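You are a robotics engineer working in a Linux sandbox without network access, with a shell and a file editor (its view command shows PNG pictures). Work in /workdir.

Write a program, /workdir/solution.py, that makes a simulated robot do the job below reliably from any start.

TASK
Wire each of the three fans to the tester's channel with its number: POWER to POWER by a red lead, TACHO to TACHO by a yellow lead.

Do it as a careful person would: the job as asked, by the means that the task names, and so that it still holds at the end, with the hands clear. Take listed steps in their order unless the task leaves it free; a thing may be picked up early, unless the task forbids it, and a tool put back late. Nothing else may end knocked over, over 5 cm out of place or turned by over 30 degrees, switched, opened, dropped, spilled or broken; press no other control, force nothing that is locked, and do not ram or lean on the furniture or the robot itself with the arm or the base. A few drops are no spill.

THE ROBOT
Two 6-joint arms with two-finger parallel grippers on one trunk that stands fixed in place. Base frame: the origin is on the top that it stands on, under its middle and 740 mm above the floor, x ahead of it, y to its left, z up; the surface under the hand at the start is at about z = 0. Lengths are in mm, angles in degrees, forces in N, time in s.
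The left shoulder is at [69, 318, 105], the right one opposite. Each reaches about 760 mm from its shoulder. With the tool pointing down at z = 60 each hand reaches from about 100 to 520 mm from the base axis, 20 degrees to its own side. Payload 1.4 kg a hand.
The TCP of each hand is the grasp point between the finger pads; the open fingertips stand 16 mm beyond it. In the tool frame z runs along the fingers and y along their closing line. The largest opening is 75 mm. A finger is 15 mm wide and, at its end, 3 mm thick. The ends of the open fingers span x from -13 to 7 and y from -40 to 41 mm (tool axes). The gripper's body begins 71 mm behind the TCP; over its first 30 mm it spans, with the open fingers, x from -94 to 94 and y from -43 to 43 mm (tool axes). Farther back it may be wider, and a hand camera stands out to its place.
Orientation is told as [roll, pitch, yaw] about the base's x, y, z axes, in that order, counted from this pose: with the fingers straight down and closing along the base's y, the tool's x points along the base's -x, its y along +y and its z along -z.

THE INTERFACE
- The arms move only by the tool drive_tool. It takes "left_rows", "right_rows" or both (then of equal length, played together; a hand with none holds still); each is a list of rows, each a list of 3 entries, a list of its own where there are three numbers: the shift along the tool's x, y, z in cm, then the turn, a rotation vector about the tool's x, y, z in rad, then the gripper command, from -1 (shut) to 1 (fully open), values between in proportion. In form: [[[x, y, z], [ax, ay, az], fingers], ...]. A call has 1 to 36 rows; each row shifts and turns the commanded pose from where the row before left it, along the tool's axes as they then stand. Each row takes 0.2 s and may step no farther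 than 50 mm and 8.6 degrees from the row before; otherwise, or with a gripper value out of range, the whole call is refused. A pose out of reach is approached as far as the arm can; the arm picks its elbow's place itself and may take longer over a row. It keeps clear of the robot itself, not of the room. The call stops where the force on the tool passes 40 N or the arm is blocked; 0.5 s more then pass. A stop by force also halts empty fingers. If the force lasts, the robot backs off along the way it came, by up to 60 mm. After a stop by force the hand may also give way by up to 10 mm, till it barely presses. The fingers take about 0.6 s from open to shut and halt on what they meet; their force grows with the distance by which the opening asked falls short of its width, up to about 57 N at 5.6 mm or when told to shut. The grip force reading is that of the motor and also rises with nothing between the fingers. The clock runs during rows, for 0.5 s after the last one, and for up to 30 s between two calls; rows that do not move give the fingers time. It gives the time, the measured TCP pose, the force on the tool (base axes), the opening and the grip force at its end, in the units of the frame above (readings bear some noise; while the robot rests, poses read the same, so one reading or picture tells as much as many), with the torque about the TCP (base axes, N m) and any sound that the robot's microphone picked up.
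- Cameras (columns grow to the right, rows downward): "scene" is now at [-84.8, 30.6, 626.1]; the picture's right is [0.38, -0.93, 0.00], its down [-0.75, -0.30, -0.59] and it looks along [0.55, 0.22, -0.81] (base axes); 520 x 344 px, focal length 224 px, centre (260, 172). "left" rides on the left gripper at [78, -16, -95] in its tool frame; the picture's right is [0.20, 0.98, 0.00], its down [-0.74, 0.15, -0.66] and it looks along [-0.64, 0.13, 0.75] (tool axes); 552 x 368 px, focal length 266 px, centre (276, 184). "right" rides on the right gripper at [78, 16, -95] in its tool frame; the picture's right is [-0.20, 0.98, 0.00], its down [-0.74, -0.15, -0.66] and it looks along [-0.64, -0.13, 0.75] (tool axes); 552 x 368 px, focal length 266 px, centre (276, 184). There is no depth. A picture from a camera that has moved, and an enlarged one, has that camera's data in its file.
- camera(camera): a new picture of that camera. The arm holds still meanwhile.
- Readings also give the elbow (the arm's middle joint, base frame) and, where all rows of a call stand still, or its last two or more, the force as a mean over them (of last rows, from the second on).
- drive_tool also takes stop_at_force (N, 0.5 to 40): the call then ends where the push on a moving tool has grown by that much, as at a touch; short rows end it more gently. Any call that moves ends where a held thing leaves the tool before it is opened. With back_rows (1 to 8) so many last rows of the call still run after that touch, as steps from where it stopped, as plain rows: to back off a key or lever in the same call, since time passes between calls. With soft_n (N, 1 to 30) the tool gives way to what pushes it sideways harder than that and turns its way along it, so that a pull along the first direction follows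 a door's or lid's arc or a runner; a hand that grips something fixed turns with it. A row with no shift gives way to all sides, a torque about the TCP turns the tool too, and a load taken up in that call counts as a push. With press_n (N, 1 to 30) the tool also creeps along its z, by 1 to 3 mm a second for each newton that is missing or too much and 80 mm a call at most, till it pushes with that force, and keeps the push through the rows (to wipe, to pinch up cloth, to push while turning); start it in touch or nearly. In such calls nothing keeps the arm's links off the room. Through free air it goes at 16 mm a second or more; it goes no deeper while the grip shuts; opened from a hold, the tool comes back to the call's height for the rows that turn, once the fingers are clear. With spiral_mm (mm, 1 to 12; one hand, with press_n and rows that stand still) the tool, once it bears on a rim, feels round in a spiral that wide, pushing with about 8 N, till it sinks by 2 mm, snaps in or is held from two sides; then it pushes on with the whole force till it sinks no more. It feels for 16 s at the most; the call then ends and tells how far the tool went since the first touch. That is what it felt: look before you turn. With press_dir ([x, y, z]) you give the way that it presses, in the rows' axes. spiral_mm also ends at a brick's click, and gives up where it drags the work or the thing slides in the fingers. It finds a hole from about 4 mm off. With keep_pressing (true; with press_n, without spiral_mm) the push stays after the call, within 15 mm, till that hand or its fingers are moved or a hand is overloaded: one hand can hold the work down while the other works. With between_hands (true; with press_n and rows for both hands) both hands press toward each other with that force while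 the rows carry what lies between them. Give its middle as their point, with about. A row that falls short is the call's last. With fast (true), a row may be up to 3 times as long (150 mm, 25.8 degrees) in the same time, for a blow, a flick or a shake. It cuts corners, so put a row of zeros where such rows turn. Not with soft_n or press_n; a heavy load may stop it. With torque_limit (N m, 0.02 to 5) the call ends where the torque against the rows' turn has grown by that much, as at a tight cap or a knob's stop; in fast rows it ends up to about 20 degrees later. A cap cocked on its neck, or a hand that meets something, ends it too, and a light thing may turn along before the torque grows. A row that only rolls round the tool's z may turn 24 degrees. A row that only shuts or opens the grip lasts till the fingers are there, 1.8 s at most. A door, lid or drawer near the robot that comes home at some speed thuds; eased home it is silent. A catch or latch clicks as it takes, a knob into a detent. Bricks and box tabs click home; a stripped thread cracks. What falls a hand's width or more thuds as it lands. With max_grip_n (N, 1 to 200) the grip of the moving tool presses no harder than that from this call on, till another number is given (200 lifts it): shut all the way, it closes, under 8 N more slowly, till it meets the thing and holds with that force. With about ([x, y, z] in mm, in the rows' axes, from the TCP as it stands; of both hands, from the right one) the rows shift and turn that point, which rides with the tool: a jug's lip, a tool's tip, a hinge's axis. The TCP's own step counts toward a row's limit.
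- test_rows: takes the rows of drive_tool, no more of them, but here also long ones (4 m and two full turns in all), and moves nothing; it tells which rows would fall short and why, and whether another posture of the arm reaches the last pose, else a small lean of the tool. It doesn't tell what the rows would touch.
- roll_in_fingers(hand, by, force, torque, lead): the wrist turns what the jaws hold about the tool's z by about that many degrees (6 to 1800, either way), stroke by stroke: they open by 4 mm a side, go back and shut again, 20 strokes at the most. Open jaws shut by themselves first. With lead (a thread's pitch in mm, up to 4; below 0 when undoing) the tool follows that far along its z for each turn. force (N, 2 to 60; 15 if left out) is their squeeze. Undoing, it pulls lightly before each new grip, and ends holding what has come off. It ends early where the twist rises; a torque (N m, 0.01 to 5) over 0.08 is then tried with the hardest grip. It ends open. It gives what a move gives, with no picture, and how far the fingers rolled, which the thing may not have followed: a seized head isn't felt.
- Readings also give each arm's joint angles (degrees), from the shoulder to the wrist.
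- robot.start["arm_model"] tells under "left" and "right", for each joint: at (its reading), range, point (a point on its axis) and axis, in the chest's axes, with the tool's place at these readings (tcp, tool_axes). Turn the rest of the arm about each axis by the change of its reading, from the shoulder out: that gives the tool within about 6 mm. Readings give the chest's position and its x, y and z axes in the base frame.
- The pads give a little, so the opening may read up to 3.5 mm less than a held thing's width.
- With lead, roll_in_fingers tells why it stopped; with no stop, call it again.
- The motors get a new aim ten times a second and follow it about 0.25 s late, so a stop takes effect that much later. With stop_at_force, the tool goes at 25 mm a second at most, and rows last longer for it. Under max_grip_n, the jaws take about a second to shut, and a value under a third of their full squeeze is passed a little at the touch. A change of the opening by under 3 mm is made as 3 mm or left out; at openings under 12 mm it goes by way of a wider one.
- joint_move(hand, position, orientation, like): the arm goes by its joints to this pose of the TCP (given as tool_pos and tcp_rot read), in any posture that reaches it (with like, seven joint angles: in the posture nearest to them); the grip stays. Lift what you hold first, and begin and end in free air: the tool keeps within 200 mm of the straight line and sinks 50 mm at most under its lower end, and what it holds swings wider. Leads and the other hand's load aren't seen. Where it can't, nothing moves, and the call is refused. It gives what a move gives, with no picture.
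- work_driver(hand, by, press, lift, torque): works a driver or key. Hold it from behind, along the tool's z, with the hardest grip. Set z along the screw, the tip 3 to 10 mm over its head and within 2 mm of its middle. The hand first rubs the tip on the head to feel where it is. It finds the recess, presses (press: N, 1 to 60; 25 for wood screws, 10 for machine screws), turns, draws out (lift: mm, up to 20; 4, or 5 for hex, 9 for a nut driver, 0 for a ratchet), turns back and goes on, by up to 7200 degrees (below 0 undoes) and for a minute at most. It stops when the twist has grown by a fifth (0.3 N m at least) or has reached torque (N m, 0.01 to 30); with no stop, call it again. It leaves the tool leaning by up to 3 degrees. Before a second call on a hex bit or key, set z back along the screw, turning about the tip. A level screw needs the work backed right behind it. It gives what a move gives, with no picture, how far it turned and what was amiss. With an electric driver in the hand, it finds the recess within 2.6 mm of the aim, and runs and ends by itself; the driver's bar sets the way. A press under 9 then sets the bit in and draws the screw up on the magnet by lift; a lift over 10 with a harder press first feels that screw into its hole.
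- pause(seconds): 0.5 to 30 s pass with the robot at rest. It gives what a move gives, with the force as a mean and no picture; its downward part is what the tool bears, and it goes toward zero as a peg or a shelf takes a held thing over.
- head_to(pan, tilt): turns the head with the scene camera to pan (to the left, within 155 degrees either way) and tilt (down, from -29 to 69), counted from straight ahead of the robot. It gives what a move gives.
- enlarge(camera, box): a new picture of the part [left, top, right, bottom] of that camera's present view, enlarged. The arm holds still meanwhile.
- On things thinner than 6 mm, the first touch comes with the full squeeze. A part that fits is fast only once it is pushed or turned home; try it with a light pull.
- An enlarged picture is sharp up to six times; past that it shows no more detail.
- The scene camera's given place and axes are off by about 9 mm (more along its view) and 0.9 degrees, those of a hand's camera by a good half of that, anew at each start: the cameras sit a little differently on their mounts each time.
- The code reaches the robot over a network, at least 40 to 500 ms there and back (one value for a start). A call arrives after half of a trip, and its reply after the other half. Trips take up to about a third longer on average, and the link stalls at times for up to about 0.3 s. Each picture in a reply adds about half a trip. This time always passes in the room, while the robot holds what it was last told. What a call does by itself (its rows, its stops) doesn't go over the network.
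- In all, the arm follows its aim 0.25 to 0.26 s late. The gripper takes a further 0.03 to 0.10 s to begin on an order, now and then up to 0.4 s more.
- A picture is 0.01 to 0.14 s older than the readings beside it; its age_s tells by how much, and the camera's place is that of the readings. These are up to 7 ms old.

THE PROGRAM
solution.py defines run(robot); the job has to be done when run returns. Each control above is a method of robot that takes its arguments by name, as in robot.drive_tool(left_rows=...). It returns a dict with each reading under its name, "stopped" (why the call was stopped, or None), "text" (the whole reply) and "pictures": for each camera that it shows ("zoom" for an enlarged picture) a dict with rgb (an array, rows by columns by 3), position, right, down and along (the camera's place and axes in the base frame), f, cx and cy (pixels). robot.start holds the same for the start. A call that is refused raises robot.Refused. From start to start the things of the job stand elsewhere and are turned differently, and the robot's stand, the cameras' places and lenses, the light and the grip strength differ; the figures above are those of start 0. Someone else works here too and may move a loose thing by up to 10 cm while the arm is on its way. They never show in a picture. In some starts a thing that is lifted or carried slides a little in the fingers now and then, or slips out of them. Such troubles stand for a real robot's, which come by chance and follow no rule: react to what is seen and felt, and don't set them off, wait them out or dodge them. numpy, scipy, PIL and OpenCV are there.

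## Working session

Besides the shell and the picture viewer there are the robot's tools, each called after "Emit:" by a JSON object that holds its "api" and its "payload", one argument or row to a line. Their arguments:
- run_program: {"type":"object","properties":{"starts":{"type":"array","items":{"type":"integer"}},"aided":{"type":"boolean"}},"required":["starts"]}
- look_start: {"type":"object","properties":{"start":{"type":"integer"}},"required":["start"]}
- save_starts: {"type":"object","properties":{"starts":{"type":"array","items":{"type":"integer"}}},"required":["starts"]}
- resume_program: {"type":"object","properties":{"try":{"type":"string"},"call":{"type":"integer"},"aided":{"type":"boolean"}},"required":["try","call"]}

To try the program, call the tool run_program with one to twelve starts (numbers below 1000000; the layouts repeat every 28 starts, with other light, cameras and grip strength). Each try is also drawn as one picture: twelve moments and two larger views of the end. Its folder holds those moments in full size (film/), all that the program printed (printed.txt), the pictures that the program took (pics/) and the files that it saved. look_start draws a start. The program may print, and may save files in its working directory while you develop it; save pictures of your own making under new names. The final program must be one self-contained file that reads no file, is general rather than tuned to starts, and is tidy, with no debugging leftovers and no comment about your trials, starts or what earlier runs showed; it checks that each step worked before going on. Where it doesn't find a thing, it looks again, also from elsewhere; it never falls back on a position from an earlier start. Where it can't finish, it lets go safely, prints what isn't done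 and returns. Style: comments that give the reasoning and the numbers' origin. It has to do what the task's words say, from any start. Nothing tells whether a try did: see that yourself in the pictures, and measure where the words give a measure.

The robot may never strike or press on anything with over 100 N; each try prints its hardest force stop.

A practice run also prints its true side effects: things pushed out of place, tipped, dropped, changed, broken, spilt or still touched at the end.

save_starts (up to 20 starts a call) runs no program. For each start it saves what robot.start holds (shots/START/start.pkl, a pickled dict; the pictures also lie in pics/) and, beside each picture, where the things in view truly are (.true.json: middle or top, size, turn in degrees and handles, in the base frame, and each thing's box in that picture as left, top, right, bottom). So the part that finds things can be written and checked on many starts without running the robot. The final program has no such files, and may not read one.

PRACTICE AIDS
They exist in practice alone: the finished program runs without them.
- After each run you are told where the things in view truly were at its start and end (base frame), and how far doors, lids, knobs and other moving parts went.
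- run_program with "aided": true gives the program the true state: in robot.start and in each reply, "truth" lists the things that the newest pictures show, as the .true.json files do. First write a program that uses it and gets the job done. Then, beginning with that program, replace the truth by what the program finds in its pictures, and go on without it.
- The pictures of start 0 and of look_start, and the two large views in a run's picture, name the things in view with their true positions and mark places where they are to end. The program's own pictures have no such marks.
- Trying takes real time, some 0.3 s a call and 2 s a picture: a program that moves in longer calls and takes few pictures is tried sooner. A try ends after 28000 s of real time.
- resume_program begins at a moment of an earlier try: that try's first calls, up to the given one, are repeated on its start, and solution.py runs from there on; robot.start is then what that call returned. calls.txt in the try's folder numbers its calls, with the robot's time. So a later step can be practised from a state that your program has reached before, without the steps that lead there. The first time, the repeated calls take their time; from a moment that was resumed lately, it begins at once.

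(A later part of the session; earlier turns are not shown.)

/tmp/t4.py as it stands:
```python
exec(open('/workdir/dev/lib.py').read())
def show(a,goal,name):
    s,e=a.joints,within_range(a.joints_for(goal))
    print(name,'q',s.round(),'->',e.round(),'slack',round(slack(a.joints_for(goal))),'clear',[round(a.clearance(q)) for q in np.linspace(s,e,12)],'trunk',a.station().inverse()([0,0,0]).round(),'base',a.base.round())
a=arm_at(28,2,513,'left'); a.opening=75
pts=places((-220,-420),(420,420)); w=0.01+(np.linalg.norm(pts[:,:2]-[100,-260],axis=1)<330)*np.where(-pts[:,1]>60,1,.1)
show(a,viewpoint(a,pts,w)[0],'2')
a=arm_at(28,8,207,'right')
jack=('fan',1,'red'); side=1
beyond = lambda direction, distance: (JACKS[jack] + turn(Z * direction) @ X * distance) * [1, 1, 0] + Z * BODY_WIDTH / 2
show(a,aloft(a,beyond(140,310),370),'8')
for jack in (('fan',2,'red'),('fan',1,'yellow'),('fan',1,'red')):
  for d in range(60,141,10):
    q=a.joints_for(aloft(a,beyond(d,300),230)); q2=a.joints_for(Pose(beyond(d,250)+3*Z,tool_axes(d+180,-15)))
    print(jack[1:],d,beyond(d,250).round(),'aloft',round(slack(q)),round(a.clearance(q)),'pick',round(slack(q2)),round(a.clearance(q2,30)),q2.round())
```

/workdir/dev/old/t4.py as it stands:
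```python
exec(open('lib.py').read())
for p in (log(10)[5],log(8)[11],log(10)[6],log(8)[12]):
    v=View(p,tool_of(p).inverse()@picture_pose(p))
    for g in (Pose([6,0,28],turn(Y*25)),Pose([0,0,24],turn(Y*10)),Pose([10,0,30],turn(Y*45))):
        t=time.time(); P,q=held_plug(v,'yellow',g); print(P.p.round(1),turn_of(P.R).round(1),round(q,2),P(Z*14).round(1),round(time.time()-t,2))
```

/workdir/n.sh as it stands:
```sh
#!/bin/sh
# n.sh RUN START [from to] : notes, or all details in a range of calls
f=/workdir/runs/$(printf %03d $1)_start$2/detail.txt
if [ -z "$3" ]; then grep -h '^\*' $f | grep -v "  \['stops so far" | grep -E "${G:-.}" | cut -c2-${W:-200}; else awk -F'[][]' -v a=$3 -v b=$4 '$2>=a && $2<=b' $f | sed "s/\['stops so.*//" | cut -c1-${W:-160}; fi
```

```bash
cd /workdir/dev; cat p1_vision.py
```

```text
class View:
    def __init__(self, picture, pose, gains=1.0):
        self.rgb = picture["rgb"].astype(np.float32) * np.float32(gains)
        self.f = picture["f"]
        self.centre = np.array([picture["cx"], picture["cy"]]) - 0.5
        self.size = np.array(self.rgb.shape[1::-1])
        self.pose = pose
        r, g, b = cv2.split(cv2.GaussianBlur(self.rgb, (0, 0), 0.7))
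        self.tint = {"red": r - 1.4 * g + 0.4 * b, "yellow": 0.25 * r + 0.75 * g - b - 0.6 * np.maximum(g - r, 0),
                     "green": g - 0.7 * r - 0.3 * b}
        self.mask = {"red": (self.tint["red"] > 0.22 * r + 5) & (g - b < 0.35 * (r - g)),
                     "yellow": (self.tint["yellow"] > 0.3 * g + 6) & (r > 0.92 * g) & (r < 1.6 * g),
                     "green": self.tint["green"] > 0.12 * g + 2}
        self.light = (r + g + b) / 3
        self.mat_light = np.median(self.light[self.mask["green"]]) if self.mask["green"].mean() > 0.02 else 80.0
        self.mask["dark"] = np.clip(2.2 - 2.6 * self.light / self.mat_light, 0, 1) * ~self.mask["green"]
        self.hidden = np.zeros(self.light.shape, bool)

    def project(self, points, pose=None):
        pose = pose or self.pose
        q = (np.asarray(points, float) - pose.p) @ pose.R
        return self.centre + self.f * q[..., :2] / np.maximum(q[..., 2:], 1.0)

    def rays(self, uv, pose=None):
        uv = np.asarray(uv, float)
        d = np.concatenate([(uv - self.centre) / self.f, np.ones(uv.shape[:-1] + (1,))], -1)
        return d @ (pose or self.pose).R.T

    def on_plane(self, uv, z, pose=None):
        pose = pose or self.pose
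        d = self.rays(uv, pose)
        return pose.p + d * ((z - pose.p[2]) / np.minimum(d[..., 2:], -1e-3))

    def inside(self, uv, margin=0):
        return np.all((uv >= margin) & (uv <= self.size - 1 - margin), -1)

    def scale(self, point):
        return self.f / max((np.asarray(point) - self.pose.p) @ self.pose.R[:, 2], 1.0)


def sample(image, uv):
    uv = np.asarray(uv, np.float32)
    grid = uv.reshape(-1, uv.shape[-2], 2) if uv.ndim > 1 else uv.reshape(1, 1, 2)
    out = cv2.remap(image.astype(np.float32), grid, None, cv2.INTER_LINEAR)
    return out.reshape(uv.shape[:-1] + image.shape[2:])


def falling_edges(image, inner, outer, allowed):
    steps = np.linspace(0, 1, 41)
    uv = inner[:, None] + (outer - inner)[:, None] * steps[:, None]
    profile = sample(image, uv)
    drop = np.maximum(profile[:, :-2] - profile[:, 2:], 0)
    peak = np.argmax(drop * allowed(uv[:, 1:-1]), 1)
    rows, index = np.arange(len(peak)), np.arange(drop.shape[1])
    weight = np.maximum(drop - 0.5 * drop[rows, peak][:, None], 0)
    gaps = np.cumsum(weight == 0, 1)
    weight = weight * (gaps == gaps[rows, peak][:, None])
    at = ((weight * index).sum(1) / (weight.sum(1) + 1e-9) + 1) / 40
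    found = (drop * allowed(uv[:, 1:-1]))[rows, peak] > 0
    return inner + (outer - inner) * at[:, None], found & (at > 0.08) & (at < 0.92)


def plane_grid(low, high, z, step):
    xs, ys = np.arange(low[0], high[0], step), np.arange(low[1], high[1], step)
    return np.stack(np.broadcast_arrays(xs[:, None], ys[None], z), -1)


def disc_scores(view, grid, step):
    uv = view.project(grid)
    n = int(20 / step)
    radius = np.hypot(*np.mgrid[-n:n + 1, -n:n + 1]) * step
    disc, ring = radius < DISC_RADIUS - 1, (radius > DISC_RADIUS + 2) & (radius < DISC_RADIUS + 7)
    mean = lambda image, shape: cv2.filter2D(sample(image, uv), -1, (shape / shape.sum()).astype(np.float32))
    mat = mean(view.mask["green"], ring)
    return {colour: np.maximum(mean(view.mask[colour], disc) - mean(view.mask[colour], ring) - mat, 0)
            for colour in PIN}


def disc_edges(view, reach):
    edges, centres = [np.zeros((0, 2))], [np.zeros((0, 3))]
    for (_, _, colour), jack in JACKS.items():
        pixel = 1 / view.scale(jack)
        if not view.inside(view.project(jack), -DISC_RADIUS / pixel) or pixel > 4 or pixel < 0.02:
            continue
        span = min(reach + 3 * pixel, 8.0)
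        inner, outer = (view.project(jack + SPOKES * (DISC_RADIUS + d)) for d in (-span, span))
        uv, found = falling_edges(view.tint[colour], inner, outer, lambda uv: 1.0)
        skip = unit(outer - inner) * (2.5 + 0.3 / pixel)
        within, beyond = (sample(view.tint[colour], uv + s) for s in (-skip, skip))
        bright_in, bright_out = (sample(view.light, uv + s) for s in (-skip, skip))
        found &= view.inside(uv + skip) & view.inside(uv - skip) & (within > 0.15 * bright_in + 5)
        found &= (np.abs(beyond) < 0.35 * within) & (bright_out > 0.95 * bright_in)
        if found.sum() >= 10:
            edges.append(uv[found])
            centres.append(np.tile(jack, (found.sum(), 1)))
    return np.vstack(edges), np.vstack(centres)


def disc_middles(view, search):
    step, n = 2.0, int(search / 2)
    grid = plane_grid((-80, -240), (220, 240), PANEL_Z, step)
    scores = disc_scores(view, grid, step)
    pairs = []
    for (_, _, colour), jack in JACKS.items():
        i, j = np.round((jack - grid[0, 0])[:2] / step).astype(int)
        window = np.s_[i - n:i + n + 1, j - n:j + n + 1]
        score = scores[colour][window]
        if score.max() > 0.55:
            pairs.append((jack, view.project(grid[window][score > 0.95 * score.max()].mean(0))))
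    return pairs


def locate_camera(view, search):
    """Correct view.pose by the jacks' discs. Returns the number of rim points that fit."""
    guess, sigma = view.pose, np.array([8.0] * 3 + [2.0] * 3)
    starts = [np.zeros(6)]
    pairs = disc_middles(view, search)
    if pairs:
        jacks, middles = (np.array(a) for a in zip(*pairs))
        d = np.zeros(6)
        for tolerance in (30, 10, 5, 3, 3):
            d = improve(lambda d: (view.on_plane(middles, PANEL_Z, guess.nudged(d)) - jacks)[:, :2].ravel(),
                        d, sigma, 2.0, tolerance)
        starts.append(d)
    best = (0, guess)
    for d in starts:
        for reach in (6.0, 4.0, 2.0, 1.0):
            view.pose = guess.nudged(d)
            uv, centres = disc_edges(view, reach)
            if len(uv) == 0:
                break
            pixel = np.linalg.norm(centres - view.pose.p, axis=1) / view.f

            def misfit(d):
                radius = np.linalg.norm(view.on_plane(uv, PANEL_Z, guess.nudged(d)) - centres, axis=1)
                return (radius - DISC_RADIUS + 0.4 * pixel) / (0.05 + 0.4 * pixel)

            for tolerance in (8, 4, 2, 1.5):
                d = improve(misfit, d, sigma, 3.0, tolerance * reach)
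        else:
            best = max(best, (int((np.abs(misfit(d)) < 2.5).sum()), guess.nudged(d)), key=lambda c: c[0])
    view.pose = best[1]
    return best[0]


def improve(misfit, d, sigma, noise, tolerance):
    r = misfit(d)
    jacobian = np.array([misfit(d + 0.01 * e) - r for e in np.eye(len(d))]).T / 0.01
    weighted = jacobian.T / (noise ** 2 * (1 + (r / tolerance) ** 2))
    return d - np.linalg.solve(weighted @ jacobian + np.diag(sigma ** -2.0), weighted @ r + d / sigma ** 2)


def plug_shapes():
    ball = unit(np.array([p for p in np.mgrid[-4:5, -4:5, -4:5].reshape(3, -1).T if np.abs(p).max() == 4]) + 1e-6)
    half = np.array([BODY_WIDTH, BODY_WIDTH, BODY_LENGTH]) / 2
    body = np.vstack([sign * (half - BODY_ROUNDING + BODY_ROUNDING * ball[(ball >= 0).all(1)])
                      for sign in np.mgrid[-1:2:2, -1:2:2, -1:2:2].reshape(3, -1).T]) - Z * half[2]
    relief = np.vstack([SPOKES * radius - Z * (BODY_LENGTH + depth)
                        for radius, depth in zip(RELIEF_RADII, (0, RELIEF_LENGTH))])
    return body, relief


SPOKES = np.array([turn(Z * a)[:, 0] for a in np.arange(0, 360, 7.5)])
BODY_SHAPE, RELIEF_SHAPE = plug_shapes()


def nearest_on_silhouette(view, plug, shape, uv):
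    corners = view.project(plug(shape))
    first = cv2.convexHull(corners.astype(np.float32), returnPoints=False)[:, 0]
    second = np.roll(first, -1)
    edges = corners[second] - corners[first] + 1e-9
    normals = unit(edges[:, ::-1] * [1, -1])
    distances = uv @ normals.T - (corners[first] * normals).sum(1)
    k = distances.argmax(1)
    share = np.clip(((uv - corners[first[k]]) * edges[k]).sum(1) / (edges[k] ** 2).sum(1), 0, 1)[:, None]
    return distances.max(1), shape[first[k]] * (1 - share) + shape[second[k]] * share, normals[k]


def outline(view, colour, region):
    contour = max(cv2.findContours(region.astype(np.uint8), cv2.RETR_EXTERNAL, cv2.CHAIN_APPROX_NONE)[0], key=len)
    points = contour[:, 0].astype(float)
    n = int(np.clip(len(points) / 80, 2, 5))
    tangent = np.roll(points, -n, 0) - np.roll(points, n, 0) + 1e-6
    across = unit(tangent[:, ::-1] * [-1, 1]) * (n + 1)
    uv, found = falling_edges(view.tint[colour], points - across, points + across, lambda uv: 1.0)
    inner, outer = (sample(view.tint[colour], uv + sign * across) for sign in (-1, 1))
    uv = uv[found & view.inside(uv, 2) & (outer < 0.6 * inner) & (sample(view.hidden, uv) < 0.5)]
    return uv[::len(uv) // 160 + 1]


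def fit_plug(view, uv, guess, sigma, d):
    scale = view.scale(guess.p)
    noise = 0.3 + 0.03 * scale
    for tolerance in np.geomspace(5, 0.1, 14) * scale:
        plug = guess.nudged(d)
        body, relief = (nearest_on_silhouette(view, plug, shape, uv) for shape in (BODY_SHAPE, RELIEF_SHAPE))
        notch = (plug.inverse()(view.pose.p)[2] < -BODY_LENGTH) & (-relief[0] > body[0])
        points, normals = (np.where(notch[:, None], relief[k], body[k]) for k in (1, 2))

        def misfit(d):
            return ((uv - view.project(guess.nudged(d)(points))) * normals).sum(1)

        d = improve(misfit, d, np.asarray(sigma, float), 3 * noise, max(tolerance, 1.5 * noise))
    return d, float(np.mean(np.abs(misfit(d)) < 2.5 * noise))


def silhouette(view, points, margin):
    mask = np.zeros(view.light.shape, np.uint8)
    cv2.fillConvexPoly(mask, cv2.convexHull(view.project(points).round().astype(np.int32)), 1)
    return cv2.distanceTransform(1 - mask, cv2.DIST_L2, 3) <= margin


def refine_plug(view, colour, guess, sigma):
    px = view.scale(guess.p)
    disc = lambda mm: cv2.getStructuringElement(cv2.MORPH_ELLIPSE, (int(mm * px) | 1,) * 2)
    solid = cv2.morphologyEx(view.mask[colour].astype(np.uint8), cv2.MORPH_OPEN, disc(6))
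    solid = cv2.dilate(solid, disc(4)) & view.mask[colour]
    d, quality = np.zeros(6), 0.0
    for margin in (7, 2):
        region = solid & silhouette(view, guess.nudged(d)(BODY_SHAPE), margin * px)
        if region.sum() < 0.3 * BODY_LENGTH * BODY_WIDTH * px ** 2:
            return guess, 0.0
        uv = outline(view, colour, region)
        if guess.inverse()(view.pose.p)[2] > 0 and len(uv):
            pin = np.vstack([SPOKES * 3.5, SPOKES * 3.5 + Z * PIN[colour]])
            uv = uv[sample(silhouette(view, guess.nudged(d)(pin), 0), uv) < 0.5]
        if len(uv) < 20:
            return guess, 0.0
        d, quality = fit_plug(view, uv, guess, sigma, d)
    return guess.nudged(d), quality


def hide_fingers(view, tool, opening, margin):
    finger = np.array([[4, 0, 15.5], [4, 3.5, 15.5], [7, 0, 0], [7, 0, -40], [7, 13.5, -40], [-11, 3.5, 9], [-40, 13.5, -40]])
    for side in (-1, 1):
        view.hidden |= silhouette(view, tool((finger + Y * opening / 2) * [1, side, 1]), margin * view.scale(tool(FINGERTIP)))


def hide_other_colour(view, colour, px):
    other = view.mask["red" if colour == "yellow" else "yellow"].astype(np.uint8)
    kernel = np.ones((int(1.5 * px) | 1,) * 2, np.uint8)
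    view.hidden |= cv2.dilate(cv2.erode(other, kernel), kernel, iterations=2) > 0


def held_plug(view, colour, guess, pitch_sigma):
    """view.pose in the tool frame"""
    centred = Pose(guess.p * [1, 0, 1], turn(Y * pitch_of(guess)))
    hold, quality = refine_plug(view, colour, centred, [6, 0.25, 6, 0.5, pitch_sigma, 0.5])
    return hold, quality * (abs(hold.p[1]) < 0.9)


def pitch_of(hold):
    return np.degrees(np.arctan2(hold.R[0, 2], hold.R[2, 2]))


def standing_proud(view, jack, yaw):
    """How far the plug stands out of the jack: inf if the jack is empty, None if the view doesn't tell."""
    place, colour, px = JACKS[jack], jack[2], view.scale(JACKS[jack])
    covered = lambda points: sample(view.mask[colour], view.project(place + points)).mean()
    if covered(np.vstack([SPOKES * 3 + Z * z for z in (20, 26)])) < 0.25 and covered(SPOKES * 9) > 0.6:
        return np.inf
    view.hidden |= silhouette(view, place + SPOKES * DISC_RADIUS, px)
    hide_other_colour(view, colour, px)
    plug, quality = max((refine_plug(view, colour, Pose(place + z * Z, tool_axes(yaw)), [0.5, 0.5, 5, 1, 1, 10]) for z in (0, 6)),
                        key=lambda fit: fit[1])
    detail("proud", jack, round(plug.p[2] - PANEL_Z, 1), round(quality, 2))
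    return plug.p[2] - PANEL_Z if quality > 0.7 else None


def mount_error(view, opening):
    """view.pose in the tool frame; the shift of the camera that puts the two fingertips where they are seen"""
    px = view.scale(FINGERTIP)
    colour = cv2.GaussianBlur(view.rgb, (0, 0), 0.3 * px)
    grey = np.ptp(colour, axis=2) < 0.25 * colour.max(2) + 5
    dark = view.light < 0.5 * view.mat_light + 45
    kernel = cv2.getStructuringElement(cv2.MORPH_ELLIPSE, (int(1.6 * px) | 1,) * 2)
    _, labels = cv2.connectedComponents(cv2.morphologyEx((grey & dark).astype(np.uint8), cv2.MORPH_OPEN, kernel))
    tips = FINGERTIP + np.outer([-1, 1], Y) * (opening / 2 + 1.5)
    seen = []
    for tip in tips:
        expected, shank = view.project(tip), view.project(tip + np.outer(np.linspace(25, 55, 10), [-0.2, 0, -1]))
        columns, rows = np.clip(shank, 0, view.size - 1).astype(int).T
        label = np.bincount(labels[rows, columns], minlength=2)[1:].argmax() + 1
        points = np.argwhere(labels == label)[:, ::-1]
        points = points[np.linalg.norm(points - expected, axis=1) < 25 * px]
        if len(points) == 0:
            return None
        ahead = points @ unit(expected - shank[-1])
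        seen.append(points[ahead > ahead.max() - 1.0 * px].mean(0))
    misfit = lambda d: (view.project(tips - d) - seen).ravel() / px
    d = np.zeros(3)
    for _ in range(4):
        d = improve(misfit, d, np.full(3, 10.0), 0.3, 100)
    return d if np.abs(misfit(d)).max() < 1.0 and np.abs(d).max() < 14 else None


def find_station(view):
    step, low = 3.0, np.array([-100.0, -750.0])
    scores = disc_scores(view, plane_grid(low, (800, 750), PANEL_Z, step), step)
    best = (0.0, None)
    for yaw in np.arange(-90, 90.1, 1.5):
        axes = turn(Z * yaw)
        total = sum(np.roll(scores[colour], -np.round((axes @ jack)[:2] / step).astype(int), (0, 1))
                    for (_, _, colour), jack in JACKS.items())
        if total.max() > best[0]:
            best = (total.max(), Pose(np.r_[low + step * np.array(np.unravel_index(total.argmax(), total.shape)), 0], axes))
    return best


def lying(middle, direction, slope=0.0, roll=0.0):
    axes = turn(Z * direction) @ turn(Y * slope) @ np.array([Z, -Y, X]).T @ turn(Z * roll)
    return Pose(middle - axes @ MIDDLE, axes)


def _patch(along, across):
    return np.array([[0, b, a] for a in along for b in across], float)


PLUG_PATTERN = ((None, 1.0, _patch((-25, -20, -14, -8, -3), (-4, 0, 4))),
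                (None, -0.4, _patch((-33.5, -35), (-1, 1))),
                ("dark", 0.4, _patch((-32, -34, -36), (-2, 0, 2))),
                (None, 0.2, _patch((-41, -43, -45), (0,))),
                (None, -0.4, _patch((7, 10, 13), (-3, 0, 3))),
                (None, -0.6, _patch((-22, -14, -6), (-15, 15))))


def likeness(view, colour, plug, shifts=np.zeros((1, 3))):
    return sum(weight * sample(view.mask[name or colour], view.project(shifts[:, None] + plug(points))).mean(1)
               for name, weight, points in PLUG_PATTERN)


def spot_plugs(view, colour, height):
    mask = view.mask[colour]
    depth = cv2.distanceTransform(mask.astype(np.uint8), cv2.DIST_L2, 3)
    uv = np.argwhere(depth > 1.2)[:, ::-1]
    uv = uv[unit(view.rays(uv))[:, 2] < -0.3]
    centres = view.on_plane(uv, height)
    thickness = depth[uv[:, 1], uv[:, 0]] * ((centres - view.pose.p) @ view.pose.R[:, 2]) / view.f
    centres = centres[(thickness > 4) & (thickness < 16)]
    centres = centres[np.unique(np.round(centres / 1.5), axis=0, return_index=True)[1]][:20000]
    if len(centres) == 0:
        return []
    attitudes = [(direction, slope) for slope in (0, 40) for direction in range(0, 360, 10)]
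    scores = np.zeros((len(centres), len(attitudes)))
    for k, (direction, slope) in enumerate(attitudes):
        scores[:, k] = likeness(view, colour, lying(0 * Z, direction, slope), centres) - slope / 200
    found = []
    while scores.max() > 0.85:
        i, k = np.unravel_index(scores.argmax(), scores.shape)
        plug = lying(centres[i], *attitudes[k])
        found.append((float(scores[i, k]), plug))
        taken = silhouette(view, plug(BODY_SHAPE), 3.5 * view.scale(centres[i]))
        scores[sample(taken, view.project(centres)) > 0.5] = 0
    return found


def support(point):
    """Height of the surface under a point."""
    under = np.all((STATION_BOXES[:, 0, :2] < point[:2]) & (point[:2] < STATION_BOXES[:, 1, :2]), 1)
    return STATION_BOXES[under, 1, 2].max(initial=0.0)


def fit_flat(view, colour, guess):
    uv = view.project(guess(MIDDLE))
    for level in (PANEL_Z, PLATE_Z, 0.0):
        middle = view.on_plane(uv, level + BODY_WIDTH / 2)
        if support(middle) >= level:
            break
    return refine_plug(view, colour, lying(middle, heading(guess.R[:, 2])), [8, 8, 3, 2, 2, 15])


def fit_any_way(view, colour, guess):
    flat = fit_flat(view, colour, guess)
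    if flat[1] > 0.85:
        return flat
    fits = [refine_plug(view, colour, lying(guess(MIDDLE), heading(guess.R[:, 2]), slope, roll), [15] * 3 + [20] * 3)
            for slope in (-20, 10, 45) for roll in (0, 30, 60)]
    fits = [(pose, quality - 0.08) for pose, quality in fits if pose(MIDDLE)[2] > support(pose(MIDDLE))]
    return max([flat] + fits, key=lambda fit: fit[1])


def right_way_round(view, colour, plug):
    """The body looks the same from both ends; the relief and the cord tell them apart. Returns the pose and its likeness."""
    options = []
    for axis in (plug.R[:, 2], -plug.R[:, 2]):
        across = unit(np.cross(axis, view.pose.p - plug.p))
        facing = Pose(plug(MIDDLE) + axis * BODY_LENGTH / 2, np.array([np.cross(across, axis), across, axis]).T)
        options.append(float(likeness(view, colour, facing)[0]))
    return (plug if options[0] >= options[1] else plug @ Pose(2 * MIDDLE, turn(X * 180))), max(options)


def blank_jacks(view, seated):
    """Take the discs and the seated plugs out of the colour masks."""
    for jack, place in JACKS.items():
        if view.inside(view.project(place), -20 * view.scale(place)) and view.scale(place) < 50:
            shapes = [place + SPOKES * DISC_RADIUS]
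            if jack in seated:
                shapes.append(np.vstack([place + SPOKES * 9 + Z * z for z in (0, BODY_LENGTH + 2)]))
            for shape in shapes:
                view.mask[jack[2]] &= ~silhouette(view, shape, 2 * view.scale(place))


def body_distance(q):
    half = np.array([BODY_WIDTH, BODY_WIDTH, BODY_LENGTH]) / 2
    return np.linalg.norm(np.maximum(np.abs(q + Z * half[2]) - half, 0), axis=-1)
```

```bash
cd /workdir/dev; python3 /tmp/t4.py; cd ..; for s in 2 10 24 8 9 17 6 14; do echo == $s; G='TROUBLE|GAVE|tow ' ./n.sh 28 $s | head -12; done; cat runs/028_start9/printed.txt | head -20
```

```text
2 q [-106.  -35.  112.   84.    1.    1.] -> [ -32.   21.   65.   80.   21. -112.] slack 6 clear [69, 46, 22, 11, 9, 21, 2, 15, 79, 154, 153, 116] trunk [-280. -193.    0.] base [-218.  106.  105.]
8 q [65.  8. 52. 64.  0.  4.] -> [101. -29.  77.  75.   0.   5.] slack 13 clear [117, 96, 79, 60, 40, 23, 7, -1, 6, 19, 32, 49] trunk [-71. 401.   0.] base [-240.  146.  105.]
(2, 'red') 60 [265. 243.   7.] aloft 30 88 pick -11 -41 [ 48.  45.  72.  52. -12. 129.]
(2, 'red') 70 [226. 261.   7.] aloft 43 106 pick -2 -24 [ 50.  39.  81.  51. -13. 120.]
(2, 'red') 80 [183. 272.   7.] aloft 44 105 pick 7 -4 [ 51.  34.  90.  49. -14. 111.]
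(2, 'red') 90 [140. 276.   7.] aloft 44 85 pick 16 -4 [ 52.  29.  98.  49. -15. 102.]
(2, 'red') 100 [ 97. 272.   7.] aloft 42 64 pick 26 -4 [ 52.  24. 106.  49. -15.  92.]
(2, 'red') 110 [ 54. 261.   7.] aloft 37 53 pick 37 -4 [ 51.  19. 113.  49. -14.  81.]
(2, 'red') 120 [ 15. 243.   7.] aloft 31 61 pick 37 0 [ 49.  15. 119.  51. -13.  69.]
(2, 'red') 130 [-21. 218.   7.] aloft 22 74 pick 36 -6 [ 46.  11. 124.  52. -11.  55.]
(2, 'red') 140 [-52. 187.   7.] aloft 13 60 pick 34 -16 [ 42.   8. 128.  54.  -9.  41.]
(1, 'yellow') 60 [265. 326.   7.] aloft 18 144 pick -21 10 [ 58.  47.  68.  52. -11. 139.]
(1, 'yellow') 70 [226. 344.   7.] aloft 33 107 pick -13 26 [ 60.  42.  77.  50. -12. 131.]
(1, 'yellow') 80 [183. 355.   7.] aloft 43 68 pick -5 29 [ 62.  37.  85.  48. -13. 123.]
(1, 'yellow') 90 [140. 359.   7.] aloft 44 44 pick 4 29 [ 64.  32.  94.  47. -14. 114.]
(1, 'yellow') 100 [ 97. 355.   7.] aloft 44 21 pick 13 29 [ 65.  27. 101.  47. -14. 105.]
(1, 'yellow') 110 [ 54. 344.   7.] aloft 42 -2 pick 23 29 [ 65.  22. 109.  47. -15.  95.]
(1, 'yellow') 120 [ 15. 326.   7.] aloft 37 -10 pick 34 21 [ 65.  17. 115.  48. -14.  84.]
(1, 'yellow') 130 [-21. 301.   7.] aloft 31 28 pick 39 -1 [ 63.  12. 122.  49. -14.  72.]
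(1, 'yellow') 140 [-52. 270.   7.] aloft 22 74 pick 37 16 [ 60.   8. 127.  51. -12.  59.]
(1, 'red') 60 [265. 378.   7.] aloft 33 110 pick -27 29 [ 64.  50.  62.  54.  -9. 145.]
(1, 'red') 70 [226. 396.   7.] aloft 22 91 pick -19 29 [ 66.  45.  71.  51. -11. 137.]
(1, 'red') 80 [183. 407.   7.] aloft 36 55 pick -11 29 [ 68.  40.  79.  49. -12. 129.]
(1, 'red') 90 [140. 411.   7.] aloft 44 19 pick -3 29 [ 70.  35.  88.  48. -13. 121.]
(1, 'red') 100 [ 97. 407.   7.] aloft 44 -4 pick 6 29 [ 72.  30.  96.  47. -14. 112.]
(1, 'red') 110 [ 54. 396.   7.] aloft 43 -29 pick 15 29 [ 73.  25. 103.  47. -14. 103.]
(1, 'red') 120 [ 15. 378.   7.] aloft 41 -42 pick 25 27 [ 73.  21. 111.  47. -15.  93.]
(1, 'red') 130 [-21. 353.   7.] aloft 36 -10 pick 36 -26 [ 72.  16. 117.  48. -14.  82.]
(1, 'red') 140 [-52. 322.   7.] aloft 29 42 pick 39 -21 [ 70.  11. 123.  49. -13.  70.]
== 2
[482] tow right [999, 16]
[512] TROUBLE no clear way for the arm
[515] TROUBLE no clear way for the arm
[518] TROUBLE no clear way for the arm
[521] TROUBLE no clear way for the arm
[524] TROUBLE no clear way for the arm
[527] TROUBLE no clear way for the arm
[530] GAVE UP no clear way for the arm
== 10
[493] tow right [42, 10]
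[521] TROUBLE no clear way for the arm
[524] TROUBLE no clear way for the arm
[527] TROUBLE no clear way for the arm
[530] TROUBLE no clear way for the arm
[533] TROUBLE no clear way for the arm
[536] TROUBLE no clear way for the arm
[616] TROUBLE missed the yellow plug
== 24
[472] tow right [119, 20]
[501] TROUBLE no clear way for the arm
[504] TROUBLE no clear way for the arm
[507] TROUBLE no clear way for the arm
[510] TROUBLE no clear way for the arm
[513] TROUBLE no clear way for the arm
[516] TROUBLE no clear way for the arm
== 8
[206] TROUBLE no clear way for the arm
[498] tow right [999, 44]
[556] TROUBLE the yellow plug isn't where it was seen
== 9
[216] TROUBLE no clear way for the arm
[226] TROUBLE no clear way for the arm
[235] tow left [8, 29]
[255] TROUBLE no clear way for the arm
[281] TROUBLE no clear way for the arm
[290] tow right [4, 6]
[300] TROUBLE missed the red cord
[556] TROUBLE the arm was stopped
[562] TROUBLE the red plug isn't where it was seen
== 17
[224] TROUBLE no clear way for the arm
[259] TROUBLE the arm was stopped
[266] tow right [20, 13]
[269] TROUBLE the red cord isn't where it was expected
[333] TROUBLE the arm was stopped
[602] tow right [999, 69]
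[692] TROUBLE the arm was stopped
== 6
[494] tow right [999, 30]
== 14
[195] tow right [21, 34]
seated 12 troubles 7 cpu 75
```

```bash
cd /workdir; W=260 ./n.sh 28 24 146 162; grep -n "" runs/028_start24/calls.txt | sed -n 148,160p | cut -c1-220
```

```text
[146] hold [-4.5  0.3 34.8] 17 0.81
[147] orient 150
[148] drive l t301.8 [126. 104.  97.] yaw 20 tilt 18 F[4.0, 0.1, 2.0] w13.1   
[149] orient 153
[150] drive l t303.1 [127. 104.  95.] yaw 20 tilt 18 F[-2.6, 0.2, 0.0] w13.1   
[151] orient 152
[152] drive l t304.5 [127. 104.  93.] yaw 20 tilt 17 F[-1.7, 0.1, -0.7] w13.1   
[153] orient 144
[154] drive l t322.7 [127. 105.  78.] yaw 19 tilt 18 F[-4.4, 0.5, 11.1] w13.1 {'press_n': 25, 'spiral_mm': 4}  ['the left tool went since the first touch=[-0.1, 1.2, -4.7]']
[155] orient 134
*[155] insert ('fan', 1, 'yellow') yaw 20 tip [ 0.6 -0.1  1.9] 0.1 144 -> [  2.1   0.8 -11.3] False
[156] drive l t329.2 [130. 107.  69.] yaw 19 tilt 18 F[-7.9, -1.5, 27.3] w13.1 {'press_n': 25}  ['heard=snap']
[157] orient 123
*[157] rocked True
*[158] drive l t330.3 [132. 106.  69.] yaw 19 tilt 20 F[2.6, 0.1, 4.9] w25.9  stopped in row 1 (left hand): the force on the tool passed its limit at 40 N (the readings are from after the  
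[159] drive l t333.6 [ 93.  92. 131.] yaw 19 tilt 20 F[-0.2, 0.9, -1.8] w25.9   
[160] drive l t341.9 [ 88. 222. 212.] yaw -99 tilt -10 F[1.7, -0.4, 0.8] w74.9   
[161] orient 325
[162] doubt 0.28 y(164,86,60)@141/s-45r-1q40
*[162] survey 1 [r(233,255,8)@-114q100, r(277,235,8)@-115q100, y(68,258,9)@133q100]
148:148 301.8 s drive_tool
149:149 301.8 s camera
150:150 303.1 s drive_tool
151:151 303.2 s camera
152:152 304.5 s drive_tool
153:153 304.5 s camera
154:154 322.7 s drive_tool
155:155 322.7 s camera
156:156 329.2 s drive_tool
157:157 329.3 s camera
158:158 330.3 s drive_tool
159:159 333.6 s drive_tool
160:160 341.9 s drive_tool
```

```bash
cd /workdir; W=230 ./n.sh 28 17 252 270; echo; W=230 ./n.sh 28 17 328 336; echo;  W=230 ./n.sh 28 17 686 695; echo; W=230 ./n.sh 28 9 550 563
```

```text
[252] drive r t493.1 [ 42. 141.  53.] yaw 0 tilt 37 F[1.2, 0.1, 0.7] w13.4   
[253] drive r t494.3 [ 42. 140.  52.] yaw 0 tilt 37 F[0.2, -0.8, 1.7] w13.7 {'max_grip_n': 2}  
[254] drive r t496.5 [ 37. 140.  59.] yaw 0 tilt 37 F[1.3, 2.3, -1.6] w13.7   
[255] drive r t498.3 [ 35. 140.  62.] yaw 0 tilt 35 F[1.2, 1.5, -0.7] w13.7   
[256] drive r t501.0 [ 40. 140.  56.] yaw -0 tilt 17 F[1.2, 2.0, 0.8] w13.7   
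[257] drive r t503.0 [ 37. 140.  57.] yaw -0 tilt 17 F[2.4, 4.2, 1.3] w14.0   
[258] drive r t504.8 [ 33. 140.  58.] yaw 0 tilt 16 F[4.1, 3.2, 1.6] w13.7   
*[259] drive r t508.1 [ 39. 135.  41.] yaw 0 tilt -5 F[-0.6, -0.2, -0.5] w0.0  stopped in row 12 (right hand): the held thing left the tool; the commanded pose is now the measured one 
*[259] TROUBLE the arm was stopped
[261] drive r t510.2 [ 31. 135.  70.] yaw 0 tilt -7 F[1.1, -0.3, -0.3] w0.0   
[262] drive r t511.1 [ 31. 135.  70.] yaw 0 tilt -7 F[0.7, 0.1, -0.9] w30.0   
[263] drive r t517.9 [ 28. 200. 220.] yaw -71 tilt -20 F[1.6, 0.6, 0.4] w75.0   
[264] orient 217
[265] doubt 0.64 r(101,68,44)@76/s-48r-11q14
[266] doubt 0.45 r(127,71,71)@-34/s37r23q31
*[266] survey 1 [r(56,144,8)@-126q100]
*[266] tow right [20, 13]
[267] drive r t527.9 [163. 266.  86.] yaw 53 tilt 4 F[4.7, 9.9, 3.1] w38.9   
[268] drive r t529.6 [127. 255.  47.] yaw 54 tilt -1 F[-0.4, -0.2, -1.4] w38.9   
*[269] TROUBLE the red cord isn't where it was expected

[328] doubt 0.24 r(88,84,97)@-96/s50r-2q31
*[328] survey 1 [r(-63,332,9)@143q100]
[329] drive r t651.6 [-44. 321.  60.] yaw -25 tilt -28 F[-0.9, -1.1, -0.1] w39.8   
[330] relocate r(-64,336,11)@143q100
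*[330] grasp r(-64,336,11)@143q100 yaw -32 tilt/lean [-27.  10.] cost 27
[331] drive r t653.6 [-56. 327.  45.] yaw -30 tilt -28 F[0.8, 0.7, 0.4] w39.8   
[332] relocate r(-62,336,11)@143q100
*[333] drive r t654.6 [-56. 327.  45.] yaw -30 tilt -28 F[1.4, 1.6, -0.3] w30.0   ["right hand out of reach, approached as far as the arm can=row 1 (row 1: the arm would meet the robot's body; short by 4.0 mm and 2.0 degrees)"]
*[333] TROUBLE the arm was stopped
[335] drive r t656.4 [-55. 327.  72.] yaw -30 tilt -28 F[0.7, 0.4, -2.3] w30.0   
[336] drive r t657.2 [-55. 327.  72.] yaw -30 tilt -28 F[0.5, -0.1, -0.8] w30.0   

[686] orient 106
[687] drive r t1374.0 [  45. -140.   55.] yaw -0 tilt 38 F[2.6, -0.5, 0.6] w13.4   
[688] drive r t1375.3 [  45. -140.   55.] yaw 0 tilt 38 F[0.4, 0.6, 0.0] w13.7 {'max_grip_n': 2}  
[689] drive r t1377.7 [  39. -140.   59.] yaw 1 tilt 37 F[0.3, 2.4, -1.3] w13.7   
[690] drive r t1379.6 [  34. -142.   60.] yaw 1 tilt 36 F[0.9, 3.1, -0.4] w14.0   
[691] drive r t1382.4 [  34. -141.   58.] yaw -0 tilt 16 F[-0.3, 1.8, 0.5] w13.7   
*[692] drive r t1384.8 [  31. -146.   51.] yaw -1 tilt -8 F[-1.2, 0.6, 0.4] w0.0  stopped in row 9 (right hand): the held thing left the tool; the commanded pose is now the measured one 
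*[692] TROUBLE the arm was stopped
[694] drive r t1386.9 [  33. -145.   81.] yaw -1 tilt -7 F[-2.4, 0.5, -0.8] w0.0   
[695] drive r t1387.8 [  33. -145.   81.] yaw -1 tilt -7 F[0.1, 0.1, 0.2] w30.0   

[550] orient 368
[551] drive r t1097.7 [-12. -25.  73.] yaw 1 tilt 19 F[0.6, -0.3, -1.6] w12.9 {'press_n': 25, 'spiral_mm': 4} stopped in row 10 (right hand): it sank and bears again, or is held from two sides; the commanded pose is now  ['the rig
[552] orient 326
*[552] insert ('tester', 2, 'yellow') yaw 0 tip [-0.6 -0.5  2.5] 0.3 368 -> [  1.5   0.  -11.3] False
[553] drive r t1104.5 [-11. -25.  63.] yaw -0 tilt 19 F[-5.9, -4.6, 28.0] w13.2 {'press_n': 25}  ['heard=snap']
[554] orient 341
*[554] rocked True
[555] drive r t1106.2 [-10. -25.  71.] yaw -0 tilt 20 F[-0.4, -0.6, 0.5] w26.1   
*[556] drive r t1107.1 [-11. -25.  69.] yaw -1 tilt 20 F[0.4, -1.3, 1.0] w26.1  stopped in row 2 (right hand): the force on the tool passed its limit at 40 N (the readings are from after the 
*[556] TROUBLE the arm was stopped
[558] drive r t1109.5 [-11. -25.  93.] yaw -1 tilt 20 F[0.6, -0.2, -1.4] w26.1   
[559] drive r t1110.9 [-11. -25.  94.] yaw -1 tilt 20 F[0.0, -0.9, -0.2] w30.0   
[560] drive r t1119.7 [  31. -233.   76.] yaw -120 tilt -9 F[-12.0, 3.3, -3.4] w40.2   
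[561] drive r t1121.1 [  30. -232.   64.] yaw -120 tilt -10 F[-0.7, 0.1, -0.1] w40.2   
[562] relocate r(36,-228,7)@58q0
*[562] TROUBLE the red plug isn't where it was seen
```

```bash
cd /workdir; cat > solution.py <<'E'
import numpy as np
def run(robot):
    def show(n,o): print(n,o['clock'],o['left_tool_pos'],o['left_tcp_rot'],o['left_wrist_force'],o['left_width'],o.get('stopped'))
    show('start',robot.start)
    d=[float(np.sin(np.radians(17))),0,float(np.cos(np.radians(17)))]
    still=lambda g:[[0,0,0],[0,0,0],g]
    show('relief',robot.drive_tool(left_rows=[still(-1)]*6,press_n=1,press_dir=d))
    show('open',robot.drive_tool(left_rows=[still(2*26/75-1)]))
    show('rest',robot.drive_tool(left_rows=[still(2*26/75-1)]*3))
E
```

```text
(no output)
```

Emit:
{"api": "resume_program", "payload": {
  "try": "028_start24",
  "call": 156
}}

```text
start 24: the program ran to its end; ended at 334 s after 3 calls; force stops 0; side effects: ri red0 is still touched; picture: runs/029_start24/film.png
truly, at the start (base frame, mm): red test lead middle [217.0, 586.0, 3.0]; red plug middle [199.0, 484.0, 7.0], turned -76.0 degrees; red test lead middle [373.0, -136.0, 3.0]; red plug middle [337.0, -39.0, 7.0], turned -76.0 degrees; red plug middle [385.0, -33.0, 7.0], turned -74.0 degrees; red test lead middle [574.0, 531.0, 3.0]; red plug middle [510.0, 449.0, 7.0], turned -104.0 degrees; yellow test lead middle [220.0, -98.0, 3.0]; yellow plug middle [181.0, 0.0, 7.0], turned -80.0 degrees; yellow plug middle [229.0, 7.0, 7.0], turned -87.0 degrees; yellow test lead middle [419.0, 556.0, 3.0]; yellow plug middle [376.0, 459.0, 7.0], turned -96.0 degrees; yellow plug middle [423.0, 450.0, 7.0], turned -111.0 degrees; yellow test lead middle [590.0, -131.0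, 3.0]; yellow plug middle [553.0, -32.0, 7.0], turned 97.0 degrees; yellow plug middle [600.0, -26.0, 7.0], turned -89.0 degrees
truly, at the end (base frame, mm): red test lead middle [367.0, 258.0, 80.0]; red plug middle [277.0, 221.0, 60.0], turned 0.0 degrees; red test lead middle [373.0, -136.0, 3.0]; red plug middle [337.0, -39.0, 7.0], turned -76.0 degrees; red plug middle [385.0, -33.0, 7.0], turned -74.0 degrees; red test lead middle [574.0, 531.0, 3.0]; red plug middle [510.0, 449.0, 7.0], turned -104.0 degrees; yellow test lead middle [220.0, -98.0, 3.0]; yellow plug middle [181.0, 0.0, 7.0], turned -80.0 degrees; yellow plug middle [229.0, 7.0, 7.0], turned -87.0 degrees; yellow test lead middle [441.0, 372.0, 45.0]; yellow plug middle [417.0, 304.0, 57.0], turned -161.0 degrees; yellow plug middle [344.0, 454.0, 7.0], turned -137.0 degrees; yellow test lead middle [590.0, -131.0, 3.0]; yellow plug middle [553.0, -32.0, 7.0], turned 97.0 degrees; yellow plug middle [600.0, -26.0, 7.0], turned -89.0 degrees
start 329.2 [408.5, 301.9, 68.3] [-0.4, -19.8, 18.9] [-8.3, -0.9, 26.6] 13.1 None
relief 331.0 [409.1, 302.1, 73.5] [-0.4, -19.5, 19.0] [-5.4, -1.3, 10.8] 13.1 None
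open 332.8 [409.2, 301.2, 75.3] [-0.3, -19.6, 18.7] [-0.2, 0.6, 0.5] 25.9 None
rest 334.0 [409.2, 301.2, 75.3] [-0.3, -19.6, 18.7] [0.8, -0.2, -0.4] 25.9 None
```

```bash
cd /workdir; for s in 24 8 6 9 10 14 17; do G='inspect' W=260 ./n.sh 28 $s; done; grep -h "proud" runs/028_start9/detail.txt | cut -c1-80 | head -40
```

```text
[536] inspect 3 f2r[0.4] t2r[0.1] f1y[-0.] t1y[1.2] f1r[1.1] t1r[-0.1] f2y[0.3] t2y[-0.4] f3r[0.3] t3r[-0.9]
[685] inspect 3 f2r[0.1] t2r[0.8] f1y[-0.] t1y[0.9] f1r[0.8] t1r[-0.3] f2y[0.2] t2y[0.1] f3r[0.2] t3r[-0.5] f3y[0.4] t3y[0.]
[699] inspect 2 f2r[-0.2] t2r[0.1] f1y[0.5] t1y[0.8] f1r[0.5] t1r[0.2] f2y[-0.1] t2y[-0.3] f3r[-0.8] t3r[-0.4] f3y[-0.] t3y[0.2]
[658] inspect 6 f2r[0.3] t2r[0.2] f1y[0.6] t1y[0.4] f1r[0.6] t1r[-1.3] f2y[0.5] t2y[0.1] f3r[1.2] t3r[-0.3] f3y[-0.7] t3y[-0.1]
[772] inspect 3 f2r[-0.5] t2r[0.6] f1y[0.6] t1y[0.5] f1r[-0.1] t1r[-0.7] f2y[0.2] t2y[-1.] f3r[-0.1] t3r[-0.7] f3y[0.2] t3y[-0.2]
[554] inspect 6 f2r[-0.5] t2r[] f1y[] t1y[] f1r[] t1r[] f2y[-0.1] t2y[] f3r[] t3r[]
[743] inspect 3 f2r[-0.1] t2r[0.4] f1y[1.] t1y[0.] f1r[1.] t1r[-0.7] f2y[-0.2] t2y[0.1] f3r[0.7] t3r[2.2] f3y[0.3] t3y[-0.1]
[640] inspect 6 f2r[0.3] t2r[-0.2] f1y[0.4] t1y[1.] f1r[] t1r[] f2y[0.6] t2y[0.] f3r[0.8] t3r[0.7] f3y[0.7] t3y[]
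[756] inspect 2 f2r[0.6] t2r[1.5] f1y[1.] t1y[0.3] f1r[0.1] t1r[-0.] f2y[0.3] t2y[-0.] f3r[0.2] t3r[1.3] f3y[0.3] t3y[0.]
[755] proud ('fan', 2, 'red') -0.5 0.99
[756] proud ('tester', 2, 'red') 0.6 0.98
[757] proud ('fan', 1, 'yellow') 0.6 0.86
[758] proud ('tester', 1, 'yellow') 0.5 0.97
[759] proud ('fan', 1, 'red') 0.8 0.52
[760] proud ('tester', 2, 'yellow') -1.0 0.99
[761] proud ('tester', 3, 'red') -0.7 0.98
[762] proud ('tester', 3, 'yellow') -0.2 1.0
[765] proud ('fan', 1, 'red') -0.1 0.89
[766] proud ('tester', 1, 'red') -0.7 0.98
[767] proud ('fan', 2, 'yellow') 0.2 1.0
[768] proud ('fan', 3, 'red') -0.1 0.99
[769] proud ('fan', 3, 'yellow') 0.3 0.64
[772] proud ('fan', 3, 'yellow') 0.2 0.98
```

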